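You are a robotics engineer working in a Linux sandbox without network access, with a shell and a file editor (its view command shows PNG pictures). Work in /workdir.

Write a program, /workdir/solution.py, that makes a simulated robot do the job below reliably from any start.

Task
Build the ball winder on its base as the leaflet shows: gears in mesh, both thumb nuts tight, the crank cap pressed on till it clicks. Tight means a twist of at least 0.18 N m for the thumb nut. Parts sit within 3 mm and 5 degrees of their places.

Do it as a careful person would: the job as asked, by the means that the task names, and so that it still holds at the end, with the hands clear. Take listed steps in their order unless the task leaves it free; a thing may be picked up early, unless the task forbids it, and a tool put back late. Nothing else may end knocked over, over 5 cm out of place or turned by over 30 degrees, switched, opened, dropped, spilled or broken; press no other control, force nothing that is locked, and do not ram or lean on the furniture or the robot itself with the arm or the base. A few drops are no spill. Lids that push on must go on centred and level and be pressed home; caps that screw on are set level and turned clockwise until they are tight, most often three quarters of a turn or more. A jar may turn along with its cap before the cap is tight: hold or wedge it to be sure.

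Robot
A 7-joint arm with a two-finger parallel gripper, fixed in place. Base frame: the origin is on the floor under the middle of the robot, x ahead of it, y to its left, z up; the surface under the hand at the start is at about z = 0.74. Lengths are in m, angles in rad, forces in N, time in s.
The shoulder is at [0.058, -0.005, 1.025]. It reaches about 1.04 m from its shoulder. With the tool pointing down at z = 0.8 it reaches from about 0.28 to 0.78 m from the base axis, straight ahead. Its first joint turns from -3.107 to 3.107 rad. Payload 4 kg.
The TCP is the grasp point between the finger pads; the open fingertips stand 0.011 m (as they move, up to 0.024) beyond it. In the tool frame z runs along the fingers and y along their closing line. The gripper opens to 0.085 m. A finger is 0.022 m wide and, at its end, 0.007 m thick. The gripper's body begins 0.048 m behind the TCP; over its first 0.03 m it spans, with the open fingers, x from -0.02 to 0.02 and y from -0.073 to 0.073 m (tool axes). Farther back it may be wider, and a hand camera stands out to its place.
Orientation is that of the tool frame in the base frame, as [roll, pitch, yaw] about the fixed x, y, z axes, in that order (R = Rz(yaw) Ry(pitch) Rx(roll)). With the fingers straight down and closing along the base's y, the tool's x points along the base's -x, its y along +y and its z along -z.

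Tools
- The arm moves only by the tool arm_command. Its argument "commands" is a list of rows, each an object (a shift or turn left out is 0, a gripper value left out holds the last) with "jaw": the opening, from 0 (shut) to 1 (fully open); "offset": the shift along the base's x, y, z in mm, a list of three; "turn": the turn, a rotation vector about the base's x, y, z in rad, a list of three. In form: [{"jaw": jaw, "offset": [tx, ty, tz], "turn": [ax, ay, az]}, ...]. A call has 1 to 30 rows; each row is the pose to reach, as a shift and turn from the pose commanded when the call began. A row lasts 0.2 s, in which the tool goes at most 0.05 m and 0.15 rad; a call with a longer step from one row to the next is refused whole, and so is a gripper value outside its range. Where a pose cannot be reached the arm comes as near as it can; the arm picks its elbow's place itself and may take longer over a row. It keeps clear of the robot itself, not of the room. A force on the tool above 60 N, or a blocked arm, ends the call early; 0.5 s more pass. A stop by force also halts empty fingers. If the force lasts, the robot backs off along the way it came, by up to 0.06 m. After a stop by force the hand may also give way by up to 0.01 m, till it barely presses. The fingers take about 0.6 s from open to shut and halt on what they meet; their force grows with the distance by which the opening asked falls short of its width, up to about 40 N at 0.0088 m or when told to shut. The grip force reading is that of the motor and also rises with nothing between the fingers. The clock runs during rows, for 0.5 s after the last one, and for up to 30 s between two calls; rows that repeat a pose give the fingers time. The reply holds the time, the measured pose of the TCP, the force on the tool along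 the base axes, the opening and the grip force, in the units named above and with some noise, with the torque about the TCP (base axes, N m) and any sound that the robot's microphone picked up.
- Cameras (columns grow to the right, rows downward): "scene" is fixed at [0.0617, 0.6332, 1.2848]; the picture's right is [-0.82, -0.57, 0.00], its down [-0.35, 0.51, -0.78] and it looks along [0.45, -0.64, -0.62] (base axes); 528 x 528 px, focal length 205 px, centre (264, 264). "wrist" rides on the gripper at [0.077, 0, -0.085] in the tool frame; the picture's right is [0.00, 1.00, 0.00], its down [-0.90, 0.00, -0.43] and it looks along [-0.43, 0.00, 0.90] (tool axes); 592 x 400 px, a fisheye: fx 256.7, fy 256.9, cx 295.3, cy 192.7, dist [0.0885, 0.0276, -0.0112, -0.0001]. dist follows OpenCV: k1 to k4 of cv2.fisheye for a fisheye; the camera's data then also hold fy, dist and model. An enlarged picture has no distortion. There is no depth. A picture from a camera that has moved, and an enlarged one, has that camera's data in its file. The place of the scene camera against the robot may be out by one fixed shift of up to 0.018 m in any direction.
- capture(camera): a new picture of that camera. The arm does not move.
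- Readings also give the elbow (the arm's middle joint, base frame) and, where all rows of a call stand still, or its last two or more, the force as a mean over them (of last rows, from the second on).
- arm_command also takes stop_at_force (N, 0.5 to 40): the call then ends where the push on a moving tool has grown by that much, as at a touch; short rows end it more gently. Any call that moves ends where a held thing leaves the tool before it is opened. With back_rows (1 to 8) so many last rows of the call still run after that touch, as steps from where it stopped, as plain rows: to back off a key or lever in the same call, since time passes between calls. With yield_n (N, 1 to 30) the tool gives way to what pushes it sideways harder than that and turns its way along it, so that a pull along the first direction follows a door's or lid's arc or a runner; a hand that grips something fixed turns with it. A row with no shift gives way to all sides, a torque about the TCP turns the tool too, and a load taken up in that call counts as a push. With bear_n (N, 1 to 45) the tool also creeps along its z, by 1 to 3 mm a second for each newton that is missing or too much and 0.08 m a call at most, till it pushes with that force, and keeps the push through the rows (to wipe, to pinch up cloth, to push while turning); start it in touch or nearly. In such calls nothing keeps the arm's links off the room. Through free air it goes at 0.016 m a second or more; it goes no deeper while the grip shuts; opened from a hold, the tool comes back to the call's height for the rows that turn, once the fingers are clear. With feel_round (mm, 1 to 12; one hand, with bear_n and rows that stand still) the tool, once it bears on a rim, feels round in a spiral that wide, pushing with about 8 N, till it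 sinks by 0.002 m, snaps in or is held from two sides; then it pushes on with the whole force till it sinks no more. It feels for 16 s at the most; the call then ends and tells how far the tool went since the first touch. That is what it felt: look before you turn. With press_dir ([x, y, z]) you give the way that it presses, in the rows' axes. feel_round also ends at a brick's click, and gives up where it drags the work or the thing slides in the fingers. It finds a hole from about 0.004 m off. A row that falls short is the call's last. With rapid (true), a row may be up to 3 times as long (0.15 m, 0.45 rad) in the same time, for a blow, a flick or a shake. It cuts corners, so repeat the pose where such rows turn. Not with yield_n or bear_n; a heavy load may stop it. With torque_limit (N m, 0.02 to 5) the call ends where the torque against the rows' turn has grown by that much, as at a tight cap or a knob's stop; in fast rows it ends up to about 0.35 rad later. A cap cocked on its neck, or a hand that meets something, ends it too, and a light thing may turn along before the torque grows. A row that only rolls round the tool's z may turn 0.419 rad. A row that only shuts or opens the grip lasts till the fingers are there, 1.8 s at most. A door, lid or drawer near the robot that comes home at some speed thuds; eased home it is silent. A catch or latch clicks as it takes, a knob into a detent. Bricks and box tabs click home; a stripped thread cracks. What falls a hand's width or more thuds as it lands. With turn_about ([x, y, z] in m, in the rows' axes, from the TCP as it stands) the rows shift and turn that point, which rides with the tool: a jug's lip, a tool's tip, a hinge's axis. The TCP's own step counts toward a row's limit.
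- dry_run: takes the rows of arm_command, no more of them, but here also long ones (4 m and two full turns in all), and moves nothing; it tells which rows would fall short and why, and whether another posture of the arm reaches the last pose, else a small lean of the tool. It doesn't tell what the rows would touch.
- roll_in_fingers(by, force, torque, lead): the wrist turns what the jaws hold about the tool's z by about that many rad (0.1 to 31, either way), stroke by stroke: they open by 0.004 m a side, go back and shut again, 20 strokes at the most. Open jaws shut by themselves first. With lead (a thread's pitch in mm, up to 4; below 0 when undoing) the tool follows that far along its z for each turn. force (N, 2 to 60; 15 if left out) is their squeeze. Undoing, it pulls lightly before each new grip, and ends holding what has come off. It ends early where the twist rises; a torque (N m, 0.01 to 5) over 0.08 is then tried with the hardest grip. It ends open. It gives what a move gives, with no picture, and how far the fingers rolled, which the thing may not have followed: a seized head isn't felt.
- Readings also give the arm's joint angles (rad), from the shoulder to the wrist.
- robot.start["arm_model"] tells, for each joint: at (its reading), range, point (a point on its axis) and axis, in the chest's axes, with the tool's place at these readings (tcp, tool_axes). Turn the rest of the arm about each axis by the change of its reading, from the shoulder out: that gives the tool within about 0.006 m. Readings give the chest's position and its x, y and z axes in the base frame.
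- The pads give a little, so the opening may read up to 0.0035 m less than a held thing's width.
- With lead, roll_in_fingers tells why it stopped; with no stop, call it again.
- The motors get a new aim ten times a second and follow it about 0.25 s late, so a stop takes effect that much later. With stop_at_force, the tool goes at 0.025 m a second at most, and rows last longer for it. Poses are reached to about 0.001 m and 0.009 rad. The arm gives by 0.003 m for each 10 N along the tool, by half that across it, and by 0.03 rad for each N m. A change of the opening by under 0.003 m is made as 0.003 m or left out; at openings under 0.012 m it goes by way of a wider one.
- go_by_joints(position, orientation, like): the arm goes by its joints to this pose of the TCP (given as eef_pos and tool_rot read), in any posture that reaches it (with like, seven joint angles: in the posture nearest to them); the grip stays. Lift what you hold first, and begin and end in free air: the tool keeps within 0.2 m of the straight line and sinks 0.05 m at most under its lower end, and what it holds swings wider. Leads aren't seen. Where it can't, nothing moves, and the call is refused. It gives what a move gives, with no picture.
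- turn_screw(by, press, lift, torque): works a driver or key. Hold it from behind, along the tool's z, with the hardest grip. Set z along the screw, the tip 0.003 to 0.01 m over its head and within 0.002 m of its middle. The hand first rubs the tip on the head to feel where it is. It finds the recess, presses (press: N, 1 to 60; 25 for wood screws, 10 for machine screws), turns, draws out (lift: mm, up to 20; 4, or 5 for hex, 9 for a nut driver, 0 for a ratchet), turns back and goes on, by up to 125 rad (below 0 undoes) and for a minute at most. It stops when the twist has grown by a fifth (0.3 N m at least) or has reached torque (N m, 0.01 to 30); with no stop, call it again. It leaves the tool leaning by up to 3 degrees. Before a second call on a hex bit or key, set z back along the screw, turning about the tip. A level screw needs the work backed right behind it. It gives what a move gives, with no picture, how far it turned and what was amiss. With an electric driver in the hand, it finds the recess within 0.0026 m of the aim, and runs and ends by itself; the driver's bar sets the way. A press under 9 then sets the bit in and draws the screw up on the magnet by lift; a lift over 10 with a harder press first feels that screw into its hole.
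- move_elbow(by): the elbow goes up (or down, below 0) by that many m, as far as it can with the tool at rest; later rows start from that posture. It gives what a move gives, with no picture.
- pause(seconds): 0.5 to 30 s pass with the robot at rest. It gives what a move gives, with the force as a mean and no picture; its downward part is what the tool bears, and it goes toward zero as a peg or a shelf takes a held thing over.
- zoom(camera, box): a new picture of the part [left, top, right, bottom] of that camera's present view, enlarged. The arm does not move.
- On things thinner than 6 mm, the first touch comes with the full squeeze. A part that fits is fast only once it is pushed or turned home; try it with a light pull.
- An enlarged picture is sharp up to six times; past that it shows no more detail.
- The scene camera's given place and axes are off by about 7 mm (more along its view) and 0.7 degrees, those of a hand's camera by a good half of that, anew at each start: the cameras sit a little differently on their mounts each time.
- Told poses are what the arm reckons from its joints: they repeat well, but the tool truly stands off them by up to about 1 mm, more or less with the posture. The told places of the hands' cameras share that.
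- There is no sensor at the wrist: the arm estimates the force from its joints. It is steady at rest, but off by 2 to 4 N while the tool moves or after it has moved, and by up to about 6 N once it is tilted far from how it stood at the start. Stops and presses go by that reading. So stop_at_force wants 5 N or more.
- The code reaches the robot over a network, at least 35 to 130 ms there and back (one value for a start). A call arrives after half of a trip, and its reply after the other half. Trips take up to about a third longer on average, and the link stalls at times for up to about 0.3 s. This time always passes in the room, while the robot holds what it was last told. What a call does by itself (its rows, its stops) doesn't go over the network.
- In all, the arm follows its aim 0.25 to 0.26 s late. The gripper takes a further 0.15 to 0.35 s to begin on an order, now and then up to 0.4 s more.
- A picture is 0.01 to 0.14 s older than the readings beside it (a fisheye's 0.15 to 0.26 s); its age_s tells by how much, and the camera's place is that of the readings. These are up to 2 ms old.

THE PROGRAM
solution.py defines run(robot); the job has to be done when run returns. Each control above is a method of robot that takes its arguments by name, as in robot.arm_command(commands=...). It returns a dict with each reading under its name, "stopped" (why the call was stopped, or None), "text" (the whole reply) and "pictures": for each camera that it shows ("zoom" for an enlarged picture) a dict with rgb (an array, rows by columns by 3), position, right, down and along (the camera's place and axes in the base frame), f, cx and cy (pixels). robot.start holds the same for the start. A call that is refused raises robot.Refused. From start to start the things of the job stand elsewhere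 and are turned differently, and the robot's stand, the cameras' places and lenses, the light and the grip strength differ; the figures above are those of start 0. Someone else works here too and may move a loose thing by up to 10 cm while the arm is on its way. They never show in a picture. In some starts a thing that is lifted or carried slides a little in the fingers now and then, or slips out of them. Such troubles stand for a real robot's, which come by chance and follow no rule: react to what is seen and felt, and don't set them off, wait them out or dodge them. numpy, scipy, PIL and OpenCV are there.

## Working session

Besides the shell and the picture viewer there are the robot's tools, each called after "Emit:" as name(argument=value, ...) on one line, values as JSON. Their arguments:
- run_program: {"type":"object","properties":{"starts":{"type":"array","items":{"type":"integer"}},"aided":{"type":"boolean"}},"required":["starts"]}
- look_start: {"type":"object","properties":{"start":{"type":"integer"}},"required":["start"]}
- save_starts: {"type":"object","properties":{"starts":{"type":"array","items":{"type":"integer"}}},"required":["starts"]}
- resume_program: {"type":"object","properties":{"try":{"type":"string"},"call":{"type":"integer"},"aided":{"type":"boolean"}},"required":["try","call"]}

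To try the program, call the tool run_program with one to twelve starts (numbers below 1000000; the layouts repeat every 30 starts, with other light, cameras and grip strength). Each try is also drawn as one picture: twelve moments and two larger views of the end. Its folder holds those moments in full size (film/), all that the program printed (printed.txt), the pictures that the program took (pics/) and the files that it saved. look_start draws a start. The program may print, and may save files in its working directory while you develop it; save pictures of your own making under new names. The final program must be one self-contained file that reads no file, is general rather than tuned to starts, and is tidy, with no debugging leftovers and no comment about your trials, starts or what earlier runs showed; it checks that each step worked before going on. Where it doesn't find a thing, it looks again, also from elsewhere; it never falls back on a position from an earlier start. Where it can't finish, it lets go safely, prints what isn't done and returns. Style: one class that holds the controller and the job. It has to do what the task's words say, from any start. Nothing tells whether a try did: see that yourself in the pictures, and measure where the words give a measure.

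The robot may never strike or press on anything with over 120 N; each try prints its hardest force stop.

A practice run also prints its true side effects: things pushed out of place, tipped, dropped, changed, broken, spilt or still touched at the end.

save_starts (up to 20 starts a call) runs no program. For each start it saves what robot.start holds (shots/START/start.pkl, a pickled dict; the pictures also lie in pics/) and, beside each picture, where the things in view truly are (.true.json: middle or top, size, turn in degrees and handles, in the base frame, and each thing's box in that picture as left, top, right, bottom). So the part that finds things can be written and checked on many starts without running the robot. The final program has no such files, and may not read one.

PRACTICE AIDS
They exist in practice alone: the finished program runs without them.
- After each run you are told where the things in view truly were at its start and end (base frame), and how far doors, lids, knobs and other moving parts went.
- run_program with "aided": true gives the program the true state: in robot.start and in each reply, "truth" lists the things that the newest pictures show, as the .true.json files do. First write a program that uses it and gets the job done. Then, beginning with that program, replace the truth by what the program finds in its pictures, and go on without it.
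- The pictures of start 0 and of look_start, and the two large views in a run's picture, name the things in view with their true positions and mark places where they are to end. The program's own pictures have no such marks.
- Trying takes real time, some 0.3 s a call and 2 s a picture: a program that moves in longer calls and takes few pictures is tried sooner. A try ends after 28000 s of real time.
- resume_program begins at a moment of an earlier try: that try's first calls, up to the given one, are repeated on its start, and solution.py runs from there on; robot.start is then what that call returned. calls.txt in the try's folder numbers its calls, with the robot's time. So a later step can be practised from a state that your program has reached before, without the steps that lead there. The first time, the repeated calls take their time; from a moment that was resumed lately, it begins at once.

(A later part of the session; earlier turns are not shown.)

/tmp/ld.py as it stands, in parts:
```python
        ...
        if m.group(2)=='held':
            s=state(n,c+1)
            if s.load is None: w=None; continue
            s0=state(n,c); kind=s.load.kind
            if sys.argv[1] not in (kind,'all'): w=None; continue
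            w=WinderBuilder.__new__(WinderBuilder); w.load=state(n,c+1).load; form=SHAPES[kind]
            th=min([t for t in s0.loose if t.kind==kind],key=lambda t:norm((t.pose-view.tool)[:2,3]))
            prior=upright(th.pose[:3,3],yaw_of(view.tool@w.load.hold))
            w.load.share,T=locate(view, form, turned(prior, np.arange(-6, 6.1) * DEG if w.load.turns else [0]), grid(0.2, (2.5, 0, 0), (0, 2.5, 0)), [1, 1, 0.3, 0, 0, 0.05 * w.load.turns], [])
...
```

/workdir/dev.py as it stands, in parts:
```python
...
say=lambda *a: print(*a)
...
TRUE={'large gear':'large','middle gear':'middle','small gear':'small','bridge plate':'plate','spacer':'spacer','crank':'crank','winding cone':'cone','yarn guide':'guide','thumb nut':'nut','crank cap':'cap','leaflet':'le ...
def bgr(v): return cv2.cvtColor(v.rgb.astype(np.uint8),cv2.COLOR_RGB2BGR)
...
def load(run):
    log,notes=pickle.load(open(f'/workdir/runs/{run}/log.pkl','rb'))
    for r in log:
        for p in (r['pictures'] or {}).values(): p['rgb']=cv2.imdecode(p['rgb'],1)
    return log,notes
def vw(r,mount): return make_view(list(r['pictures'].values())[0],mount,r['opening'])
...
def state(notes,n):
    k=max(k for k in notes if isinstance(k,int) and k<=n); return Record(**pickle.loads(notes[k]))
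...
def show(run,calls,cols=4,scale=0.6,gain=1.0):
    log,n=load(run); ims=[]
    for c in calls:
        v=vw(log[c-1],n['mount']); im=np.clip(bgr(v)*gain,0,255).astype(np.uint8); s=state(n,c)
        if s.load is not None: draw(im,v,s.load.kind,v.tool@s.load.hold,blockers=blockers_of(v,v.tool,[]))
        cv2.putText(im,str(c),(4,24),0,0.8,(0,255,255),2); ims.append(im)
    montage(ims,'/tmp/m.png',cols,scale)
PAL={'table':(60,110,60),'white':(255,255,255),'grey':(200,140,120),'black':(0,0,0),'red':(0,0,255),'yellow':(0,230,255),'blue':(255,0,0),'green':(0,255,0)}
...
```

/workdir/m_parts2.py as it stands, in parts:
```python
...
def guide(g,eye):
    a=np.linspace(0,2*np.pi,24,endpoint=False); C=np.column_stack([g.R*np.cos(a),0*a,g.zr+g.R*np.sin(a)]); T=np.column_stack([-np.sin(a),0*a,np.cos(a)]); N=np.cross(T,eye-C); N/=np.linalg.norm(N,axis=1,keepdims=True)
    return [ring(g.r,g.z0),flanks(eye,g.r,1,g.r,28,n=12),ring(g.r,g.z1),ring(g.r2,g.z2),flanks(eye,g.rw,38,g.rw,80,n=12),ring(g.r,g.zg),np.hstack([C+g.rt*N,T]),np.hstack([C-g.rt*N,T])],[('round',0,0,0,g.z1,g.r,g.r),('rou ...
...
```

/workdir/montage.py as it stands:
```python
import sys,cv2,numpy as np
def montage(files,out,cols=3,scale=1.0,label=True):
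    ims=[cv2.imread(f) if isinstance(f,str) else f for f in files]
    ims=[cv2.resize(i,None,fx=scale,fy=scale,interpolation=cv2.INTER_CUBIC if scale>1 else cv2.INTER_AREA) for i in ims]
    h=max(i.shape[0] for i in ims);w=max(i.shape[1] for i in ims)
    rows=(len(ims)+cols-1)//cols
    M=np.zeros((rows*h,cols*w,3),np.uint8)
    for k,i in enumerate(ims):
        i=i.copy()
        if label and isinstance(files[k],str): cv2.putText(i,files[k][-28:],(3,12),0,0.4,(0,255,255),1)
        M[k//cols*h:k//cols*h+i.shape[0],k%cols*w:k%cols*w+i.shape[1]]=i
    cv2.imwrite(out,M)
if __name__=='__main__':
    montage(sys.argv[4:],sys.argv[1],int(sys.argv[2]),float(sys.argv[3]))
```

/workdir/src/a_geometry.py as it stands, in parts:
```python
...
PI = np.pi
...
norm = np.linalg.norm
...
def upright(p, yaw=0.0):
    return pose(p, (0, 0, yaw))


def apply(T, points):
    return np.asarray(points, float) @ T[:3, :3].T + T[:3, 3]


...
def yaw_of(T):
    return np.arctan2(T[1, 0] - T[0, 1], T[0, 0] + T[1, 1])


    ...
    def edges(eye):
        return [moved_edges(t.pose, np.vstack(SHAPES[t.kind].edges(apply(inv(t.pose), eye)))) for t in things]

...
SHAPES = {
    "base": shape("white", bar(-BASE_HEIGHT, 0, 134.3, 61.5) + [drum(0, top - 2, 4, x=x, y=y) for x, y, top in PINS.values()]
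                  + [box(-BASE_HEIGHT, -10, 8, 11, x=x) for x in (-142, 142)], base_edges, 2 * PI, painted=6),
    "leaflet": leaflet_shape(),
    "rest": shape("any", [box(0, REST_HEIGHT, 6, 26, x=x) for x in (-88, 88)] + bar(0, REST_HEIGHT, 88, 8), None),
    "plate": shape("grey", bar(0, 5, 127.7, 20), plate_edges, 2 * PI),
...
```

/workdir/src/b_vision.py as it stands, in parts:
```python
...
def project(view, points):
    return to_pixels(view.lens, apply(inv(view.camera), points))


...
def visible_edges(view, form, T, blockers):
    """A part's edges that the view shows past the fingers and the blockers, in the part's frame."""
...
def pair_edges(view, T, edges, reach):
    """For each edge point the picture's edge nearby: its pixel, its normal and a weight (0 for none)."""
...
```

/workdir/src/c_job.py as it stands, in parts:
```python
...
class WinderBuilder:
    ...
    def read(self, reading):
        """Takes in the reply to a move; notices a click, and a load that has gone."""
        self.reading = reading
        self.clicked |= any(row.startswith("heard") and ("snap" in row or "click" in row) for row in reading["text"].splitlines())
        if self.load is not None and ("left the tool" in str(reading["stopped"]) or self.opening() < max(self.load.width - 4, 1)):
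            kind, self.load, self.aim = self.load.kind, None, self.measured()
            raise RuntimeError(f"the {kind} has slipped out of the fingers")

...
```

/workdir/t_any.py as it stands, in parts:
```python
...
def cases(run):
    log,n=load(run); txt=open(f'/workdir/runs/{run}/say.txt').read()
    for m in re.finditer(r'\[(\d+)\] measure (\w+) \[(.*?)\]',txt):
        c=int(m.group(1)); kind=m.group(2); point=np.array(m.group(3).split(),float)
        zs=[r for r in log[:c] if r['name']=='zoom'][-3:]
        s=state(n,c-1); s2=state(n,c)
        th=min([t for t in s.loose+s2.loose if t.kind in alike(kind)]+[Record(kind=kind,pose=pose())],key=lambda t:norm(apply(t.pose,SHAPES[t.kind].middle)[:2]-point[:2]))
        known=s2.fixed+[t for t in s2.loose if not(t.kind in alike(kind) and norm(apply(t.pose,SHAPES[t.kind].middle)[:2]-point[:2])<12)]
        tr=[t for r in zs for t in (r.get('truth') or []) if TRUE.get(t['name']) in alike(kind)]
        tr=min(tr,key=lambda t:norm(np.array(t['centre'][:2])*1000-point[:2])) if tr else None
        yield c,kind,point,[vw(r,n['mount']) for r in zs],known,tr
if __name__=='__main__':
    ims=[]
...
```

```bash
cd /workdir; python - <<'E'
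s=open('/tmp/ld.py').read()
s=s.replace("""            th=min([t for t in s0.loose if t.kind==kind],key=lambda t:norm((t.pose-view.tool)[:2,3]))
""","""            th=min([t for t in state(n,c-1).loose if t.kind==kind],key=lambda t:norm((t.pose-view.tool)[:2,3]))
""").replace("s=state(n,c+1)\n","s=state(n,c)\n").replace("w.load=state(n,c+1).load","w.load=s.load")
open('/tmp/ld.py','w').write(s)
E
python /tmp/ld.py crank 029 030 | sed 's/np.float64//g' | cut -c1-200;  echo; python /tmp/ld.py all 029 030 | sed 's/np.float64//g' | grep -v crank | cut -c5-200
```

```text
029_start21 349 crank held 0.78 351 [['load', 0.78, 0.65, [0.5, 0.1, -0.0], -0.0], ['  slid?', 0.89, [0.0, -0.0, 0.7], [0.3, 1.4, 0.1]]] err [-0.9 -0.1  0.3]
029_start21 349 crank held 0.78 353 [['load', 0.89, 0.83, [0.0, 0.0, 0.0], -0.0]] err [-1.5  0.7  0.4]
029_start21 349 crank held 0.78 355 [['load', 0.89, 0.84, [0.0, -0.0, -0.0], 0.0]] err [-1.2  0.6  0.6]
029_start21 403 crank held 0.89 405 [['load', 0.89, 0.84, [-0.0, -0.0, -0.0], 0.0]] err [-1.2 -0.1  0.2]
029_start21 403 crank held 0.89 407 [['load', 0.89, 0.89, [0.0, 0.0, 0.0], -0.0]] err [-0.2  0.3 -0.4]
029_start22 349 crank held 0.82 351 [['load', 0.82, 0.79, [0.0, -0.0, -0.0], -0.3]] err [-0.3  0.9 -0.5]
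029_start22 349 crank held 0.82 353 [['load', 0.82, 0.75, [0.0, -0.0, -0.0], 0.0]] err [-1.   1.  -0.5]
029_start23 462 crank held 0.91 464 [['load', 0.91, 0.93, [0.0, -0.1, 0.0], 0.1]] err [ 0.  -1.  -0.5]
029_start23 462 crank held 0.91 466 [['load', 0.91, 0.9, [0.0, 0.0, -0.0], -0.0]] err [ 0.1 -0.9 -0.2]
029_start24 342 crank held 0.93 344 [['load', 0.93, 0.88, [-0.0, -0.0, 0.0], 0.1]] err [-0.9 -0.7  0.1]
029_start24 342 crank held 0.93 346 [['load', 0.93, 0.91, [0.1, 0.0, -0.0], -0.0]] err [-1.2 -0.9  0.2]
029_start25 410 crank held 0.83 412 [['load', 0.83, 0.79, [0.0, -0.2, 0.0], 0.1]] err [ 0.3 -0.4  0.4]
029_start25 410 crank held 0.83 414 [['load', 0.83, 0.78, [0.1, -0.0, -0.0], 0.0]] err [-0.3 -0.1 -0.1]
029_start27 360 crank held 0.88 362 [['load', 0.88, 0.94, [0.1, 0.0, 0.0], -0.1]] err [-0.5  0.4  0.7]
029_start27 360 crank held 0.88 364 [['load', 0.88, 0.92, [0.0, 0.0, 0.0], 0.0]] err [-0.6  0.1  0.2]
030_start28 337 crank held 0.95 339 [['load', 0.95, 0.96, [-0.0, -0.0, 0.0], 0.1]] err [-0.7  0.6  0. ]
030_start28 337 crank held 0.95 341 [['load', 0.95, 0.9, [0.0, 0.0, -0.0], 0.0]] err [-0.8  1.   0.3]
030_start29 323 crank held 0.89 325 [['load', 0.89, 0.8, [-0.1, -0.2, 0.0], 0.1], ['  slid?', 0.84, [-0.1, -0.2, 0.1], [0.1, -0.4, -0.1]]] err [-1.  -0.1  0.6]
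030_start29 323 crank held 0.89 327 [['load', 0.89, 0.8, [0.1, -0.0, 0.0], 0.0], ['  slid?', 0.86, [0.5, 0.0, -0.5], [0.2, -0.1, 0.1]]] err [-1.1  0.4  0. ]
030_start31 427 crank held 0.90 429 [['load', 0.9, 0.89, [-0.0, -0.1, -0.0], 0.1]] err [-0.4  0.5  0.3]
030_start31 427 crank held 0.90 431 [['load', 0.9, 0.83, [0.0, 0.0, 0.0], 0.0]] err [-1.1  0.3 -0.5]
030_start31 427 crank held 0.90 433 [['load', 0.9, 0.87, [-0.0, -0.0, -0.0], 0.0]] err [-0.3  0.4 -0.1]
030_start31 479 crank held 0.92 481 [['load', 0.92, 0.89, [-0.0, -0.0, -0.0], 0.1]] err [-0.9  0.3 -0.6]
030_start31 479 crank held 0.92 483 [['load', 0.92, 0.87, [-0.0, -0.0, -0.0], 0.0]] err [-0.9  0.5 -0.6]
030_start33 321 crank held 0.93 323 [['load', 0.93, 0.94, [-0.0, -0.0, -0.0], 0.0]] err [-0.2  1.3 -0.4]
030_start33 321 crank held 0.93 325 [['load', 0.93, 0.87, [0.0, 0.0, 0.0], -0.1]] err [-0.   0.9 -0.4]
030_start33 321 crank held 0.93 327 [['load', 0.93, 0.89, [0.0, 0.0, -0.0], 0.0]] err [ 0.1  0.9 -0.1]
030_start33 321 crank held 0.93 329 [['load', 0.93, 0.88, [-0.0, 0.0, -0.0], -0.0]] err [-0.2  1.3  0.2]
030_start34 365 crank held 0.91 367 [['load', 0.91, 0.87, [-0.0, -0.0, -0.0], 0.1]] err [-0.1  0.2  0.2]
030_start34 365 crank held 0.91 369 [['load', 0.91, 0.89, [0.0, -0.0, -0.0], 0.0]] err [0.1 0.6 0.2]
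030_start34 415 crank held 0.92 417 [['load', 0.92, 0.86, [-0.1, -0.1, -0.0], 0.1]] err [ 0.1  0.7 -0.6]
030_start34 415 crank held 0.92 419 [['load', 0.92, 0.82, [0.0, -0.0, 0.0], -0.0], ['  slid?', 0.87, [0.8, 0.1, -0.8], [0.2, 0.6, 0.2]]] err [ 0.4  0.7 -0.2]
030_start36 367 crank held 0.86 369 [['load', 0.86, 0.88, [-0.0, -0.1, -0.0], 0.1]] err [-0.  -0.2  0.4]
030_start36 367 crank held 0.86 371 [['load', 0.86, 0.85, [0.0, 0.0, 0.0], -0.0]] err [ 0.1 -0.7  0. ]
030_start36 418 crank held 0.91 420 [['load', 0.91, 0.88, [-0.1, 0.0, -0.0], 0.0]] err [-0.  -0.6  0. ]
030_start36 418 crank held 0.91 422 [['load', 0.91, 0.9, [0.1, -0.0, -0.0], 0.0]] err [-0.2 -0.2  0.2]
030_start38 366 crank held 0.85 368 [['load', 0.85, 0.8, [0.1, -0.2, -0.0], 0.2]] err [0.5 0.5 0.2]
030_start38 366 crank held 0.85 370 [['load', 0.85, 0.76, [0.1, 0.0, 0.0], 0.0], ['  slid?', 0.77, [0.1, 0.0, 0.0], [-0.0, 0.2, 0.0]]] err [0.1 0.  0. ]

start21 159 plate held 0.83 161 [['load', 0.83, 0.19, [-0.0, -0.1, -0.0], 1.8], ['  slid?', 0.92, [-0.8, 0.0, 6.1], [-0.0, -4.3, 0.1]]] err [ 0.3 -0.1  0.2]
start21 159 plate held 0.83 168 [['load', 0.92, 0.37, [-0.1, -0.5, -0.0], 1.2], ['  slid?', 0.93, [-1.1, 0.0, 2.6], [-0.0, -6.0, -0.0]]] err [-0.9 -0.5 -0.4]
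start21 439 cone held 0.87 442 [['load', 0.87, 0.77, [-0.0, -0.1, -0.0], -0.0], ['  slid?', 0.83, [0.0, -0.2, -0.1], [0.2, -0.0, 0.0]]] err [-0.8 -0.6 -0.4]
start21 439 cone held 0.87 444 [['load', 0.87, 0.76, [-0.0, -0.0, -0.0], 0.0], ['  slid?', 0.84, [0.0, -0.1, -0.1], [0.2, -0.1, 0.0]]] err [-0.6  0.4 -0.5]
start22 108 spacer held 0.91 110 [['load', 0.91, 0.83, [-0.0, -0.1, 0.0], 0.0], ['  slid?', 0.9, [-0.5, -0.1, 0.4], [0.1, -0.5, 0.0]]] err [-0.2  0.4  0.1]
start22 108 spacer held 0.91 112 [['load', 0.91, 0.81, [0.0, -0.0, 0.0], 0.0], ['  slid?', 0.87, [-0.5, 0.0, 0.4], [0.1, -0.6, 0.0]]] err [0.1 0.8 0.2]
start22 125 spacer held 0.95 127 [['load', 0.95, 0.8, [-0.0, -0.0, 0.0], -0.0], ['  slid?', 0.85, [-0.7, 0.0, 0.8], [0.1, -0.1, 0.0]]] err [-1.7  1.  -0.2]
start22 125 spacer held 0.95 129 [['load', 0.95, 0.86, [-0.0, -0.0, -0.0], 0.0], ['  slid?', 0.88, [-0.7, -0.0, 0.9], [0.1, -0.1, 0.0]]] err [-1.3  0.   0.2]
start22 144 plate held 0.80 146 [['load', 0.8, 0.68, [0.1, -0.0, -0.0], -0.1], ['  slid?', 0.67, [0.0, -0.0, 0.4], [0.0, -0.1, 0.0]]] err [-0.4 -0.4  0.3]
start22 144 plate held 0.80 148 [['load', 0.8, 0.68, [0.0, -0.0, 0.0], 0.0], ['  slid?', 0.68, [-0.1, 0.0, 0.4], [0.0, -0.1, -0.0]]] err [-1.  -0.7  0.3]
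start22 419 guide held 0.41 424 [['load', 0.41, 0.56, [0.1, -0.0, 0.0], 0.0]] err [-1.6  1.2  0.3]
start23 59 middle held 0.94 61 [['load', 0.94, 0.37, [-0.3, -0.1, 0.0], -0.1], ['  slid?', 0.72, [-2.2, -0.0, -0.7], [0.1, -2.5, -0.4]]] err [-2.5 -0.8  2.3]
start23 59 middle held 0.94 63 [['load', 0.72, 0.66, [-0.0, 0.0, -0.0], 1.4]] err [-2.3 -0.4  2.3]
start23 59 middle held 0.94 65 [['load', 0.72, 0.67, [0.0, -0.0, 0.0], -0.2]] err [-2.7 -0.3  2.1]
start23 59 middle held 0.94 71 [['load', 0.72, 0.69, [-0.0, 0.0, -0.0], -0.1]] err [-3.2 -0.5  1.6]
start23 59 middle held 0.94 77 [['load', 0.72, 0.69, [0.0, -0.0, -0.0], -0.3]] err [-2.3  0.   2.2]
start23 59 middle held 0.94 83 [['load', 0.72, 0.72, [0.0, -0.0, 0.0], 0.1]] err [-2.8 -0.1  1.4]
start23 98 small held 0.90 100 [['load', 0.9, 0.63, [-0.0, 0.1, 0.0], -4.6], ['  slid?', 0.62, [-0.0, 0.1, 0.1], [-0.0, 0.1, 4.6]]] err [-1.3 -0.  -0.8]
start23 179 plate held 0.84 181 [['load', 0.84, 0.39, [-0.2, -0.1, -0.0], -1.3], ['  slid?', 0.78, [-0.1, 0.0, 5.5], [0.0, -0.2, -0.1]]] err [0.8 0.1 0.1]
start23 179 plate held 0.84 189 [['load', 0.78, 0.58, [0.5, 0.1, -0.0], 0.3], ['  slid?', 0.79, [-0.1, 0.0, -0.7], [-0.1, -3.3, 0.0]]] err [ 0.2 -0.4 -0.6]
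start23 179 plate held 0.84 191 [['load', 0.79, 0.71, [-0.0, 0.0, -0.0], -0.0], ['  slid?', 0.7, [-0.0, 0.0, 0.1], [-0.0, -0.2, 0.0]]] err [ 0.2  0.3 -0.1]
start23 179 plate held 0.84 222 [['load', 0.79, 0.41, [-0.1, -0.2, 0.0], 1.7], ['  slid?', 0.5, [-0.8, -0.0, -5.0], [-0.0, 5.7, -0.1]]] err [-0.1  0.1  5. ]
start23 179 plate held 0.84 224 [['load', 0.79, 0.31, [-0.0, -0.2, 0.0], 1.7], ['  slid?', 0.52, [0.5, -0.0, -4.6], [0.0, 6.0, -0.1]]] err [-0.2  0.6  0.2]
start24 148 plate held 0.88 150 [['load', 0.88, 0.7, [0.0, 0.1, 0.0], -0.0], ['  slid?', 0.73, [-0.0, 0.1, 0.1], [0.0, -0.2, -0.0]]] err [ 1.  -0.7 -0.2]
start24 148 plate held 0.88 152 [['load', 0.88, 0.77, [0.1, -0.0, -0.0], 0.0], ['  slid?', 0.79, [0.2, -0.0, -0.2], [-0.0, 0.0, -0.0]]] err [ 1.3 -0.9 -0.1]
start24 359 cap held 0.88 363 [['load', 0.88, 0.87, [-0.0, -0.0, -0.0], -0.0]] err [-1.4 -1.1  1. ]
start24 411 guide held 0.44 413 [['load', 0.44, 0.44, [0.2, -0.2, 0.0], -0.0]] err [-3.  -1.5  0.2]
start24 411 guide held 0.44 415 [['load', 0.44, 0.46, [0.1, 0.0, -0.0], -0.0]] err [-2.  -1.3  0.9]
start25 145 plate held 0.74 147 [['load', 0.74, 0.62, [0.1, 0.0, -0.0], 0.0], ['  slid?', 0.65, [-0.1, 0.0, 0.3], [0.0, -0.3, -0.0]]] err [ 0.1  0.6 -0.4]
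start25 248 nut held 0.95 250 [['load', 0.95, 0.86, [-0.0, -0.0, 0.0], -1.1], ['  slid?', 0.93, [-0.7, 0.0, 0.9], [-0.0, -0.5, -0.0]]] err [-0.  -0.5 -0. ]
start25 248 nut held 0.95 252 [['load', 0.95, 0.87, [0.0, 0.0, -0.0], 0.2], ['  slid?', 0.92, [-0.3, 0.0, 0.5], [0.0, 0.1, -0.4]]] err [-0.2  0.1  0.5]
start27 438 guide held 0.55 440 [['load', 0.55, 0.49, [-0.1, -0.2, 0.0], -0.0]] err [-1.8  0.8  1.1]
start27 438 guide held 0.55 442 [['load', 0.55, 0.46, [0.0, 0.1, 0.0], 0.0], ['  slid?', 0.64, [0.6, 0.2, 2.1], [-0.2, 3.2, -0.0]]] err [-4.1  0.3  2.5]
start27 438 guide held 0.55 444 [['load', 0.64, 0.62, [0.0, -0.0, -0.0], 0.0]] err [-4.3  0.2  2.8]
start28 427 cap held 0.97 429 [['load', 0.97, 0.86, [-0.0, -0.0, -0.0], -0.0], ['  slid?', 0.86, [0.1, -0.0, -0.2], [-0.0, -0.3, -0.0]]] err [-1.   0.6  0.4]
start28 427 cap held 0.97 431 [['load', 0.97, 0.84, [-0.0, 0.0, -0.0], -0.0], ['  slid?', 0.86, [0.0, 0.0, -0.1], [-0.0, -0.2, -0.0]]] err [-0.9  0.3  0.3]
start29 136 plate held 0.84 138 [['load', 0.84, 0.39, [0.1, 0.6, 0.0], 0.1], ['  slid?', 0.71, [0.2, 0.1, 2.6], [0.0, -0.2, -0.2]]] err [ 0.   0.4 -0. ]
start29 152 nut held 0.98 156 [['load', 0.98, 0.87, [0.0, 0.0, 0.0], 1.0], ['  slid?', 0.94, [-0.3, 0.0, 0.5], [-0.1, 0.2, -0.4]]] err [-0.1  0.5 -0.1]
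start29 244 nut held 0.92 248 [['load', 0.92, 0.81, [0.0, 0.0, -0.0], -1.0], ['  slid?', 0.92, [-0.3, 0.0, 0.6], [-0.1, 0.1, -0.1]]] err [-0.7  0.4  0.9]
start32 60 middle held 0.92 64 [['load', 0.92, 0.92, [-0.0, -0.0, 0.0], 0.0]] err [-1.8  0.7  0.5]
start33 147 plate held 0.99 151 [['load', 0.99, 0.9, [0.0, 0.0, 0.0], 0.0], ['  slid?', 0.91, [0.1, 0.0, -0.1], [0.0, -0.1, 0.0]]] err [-0.8 -0.4 -0.5]
start34 135 plate held 1.00 137 [['load', 1.0, 0.87, [0.1, 0.0, -0.0], 0.0], ['  slid?', 0.86, [0.1, 0.0, 0.1], [0.0, -0.1, -0.0]]] err [ 0.2  0.6 -0.5]
start36 153 plate held 0.86 155 [['load', 0.86, 0.75, [0.2, -0.0, -0.0], 0.0], ['  slid?', 0.71, [0.3, -0.1, -0.1], [0.0, -0.3, 0.0]]] err [0.4 0.8 0.1]
start36 435 cap held 0.86 437 [['load', 0.86, 0.41, [0.2, -0.1, 0.0], -0.0], ['  slid?', 0.9, [-0.5, -0.0, 2.3], [-0.0, -0.7, 0.0]]] err [-0.8 -0.6  1.1]
start36 468 cone held 0.86 470 [['load', 0.86, 0.48, [0.4, -0.0, -0.0], -0.0], ['  slid?', 0.89, [0.2, -0.0, 1.1], [0.0, 0.0, 0.0]]] err [ 0.1  0.2 -0.7]
start38 178 plate held 0.96 180 [['load', 0.96, 0.88, [0.1, 0.0, 0.0], 0.0], ['  slid?', 0.91, [0.3, 0.1, -0.1], [-0.0, -0.3, -0.1]]] err [-1.3  1.  -0.9]
start38 178 plate held 0.96 182 [['load', 0.96, 0.87, [-0.0, 0.0, -0.0], 0.0], ['  slid?', 0.89, [0.3, 0.1, -0.1], [-0.0, -0.3, -0.0]]] err [-0.9  1.1 -0. ]
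start38 277 nut held 0.93 282 [['load', 0.93, 0.79, [0.0, 0.0, 0.0], 1.1], ['  slid?', 0.93, [-0.5, 0.0, 0.7], [-0.1, -0.1, -0.0]]] err [-0.7  0.8  0.9]
```

```bash
cd /workdir; cat > /tmp/gd.py <<'E'
from dev import *
import re
def part_cases(runs,kind):
    out=[]
    for run in runs:
        log,n=load(run); txt=open(f'/workdir/runs/{run}/say.txt').read()
        if '== '+kind not in txt: continue
        sec=txt[txt.index('== '+kind):]; sec=sec[:sec.index('== ',5)] if '== ' in sec[5:] else sec
        for m in re.finditer(r'\[(\d+)\] (examine|held|load|confirm) ',sec):
            c,w=int(m.group(1)),m.group(2); view=vw(log[c-1],n['mount']); s=state(n,c)
            if w=='examine': T=[t for t in s.loose if t.kind==kind][0].pose
            elif w=='confirm': T=upright(apply(s.base,(-118,47,0)),yaw_of(s.base)+PI/2)
            else: T=view.tool@s.load.hold
            tr=[t for t in log[c-1]['truth'] if TRUE.get(t['name'])==kind]
            out.append(Record(run=run,c=c,what=w,view=view,T=T,true=tr[0] if tr else None,fixed=s.fixed))
    return out
def crop(x,centre,half,edges=None,good=None):
    v=x.view; p0=project(v,apply(x.T,centre)); h=half*v.lens.focal[0]/norm(apply(x.T,centre)-v.camera[:3,3])
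    im=(255*(np.clip(bgr(v)/255.,0,1)**0.6)).astype(np.uint8); k=420/(2*h)
    M=np.array([[k,0,210-k*p0[0]],[0,k,210-k*p0[1]]]); im=cv2.warpAffine(im,M,(420,420),flags=cv2.INTER_CUBIC)
    if edges is not None:
        tg,nm,w=pair_edges(v,x.T,edges,2); px=project(v,apply(x.T,edges[:,:3])); good=(abs(((px-tg)*nm).sum(1))<1)&(w>0)
        for q,g in zip(px@M[:,:2].T+M[:,2],good): cv2.circle(im,(int(q[0]*8),int(q[1]*8)),9,(0,255,255) if g else (255,80,0),-1,shift=3)
    return im
if __name__=='__main__':
    runs=[d.split('/')[-1] for d in sorted(glob.glob('/workdir/runs/029*')+glob.glob('/workdir/runs/030*'))]
    cs=part_cases(runs,'guide'); pickle.dump(cs,open('/tmp/guide.pkl','wb')); print(len(cs))
    sel=[x for x in cs if x.what=='examine'][1:3]+[x for x in cs if x.what=='held'][1:3]+[x for x in cs if x.what=='load'][2:6:2]
    montage([crop(x,(0,0,40),42,visible_edges(x.view,SHAPES['guide'],x.T,[])) for x in sel],'/tmp/m.png',3,1)
E
python /tmp/gd.py
```

```text
76
```

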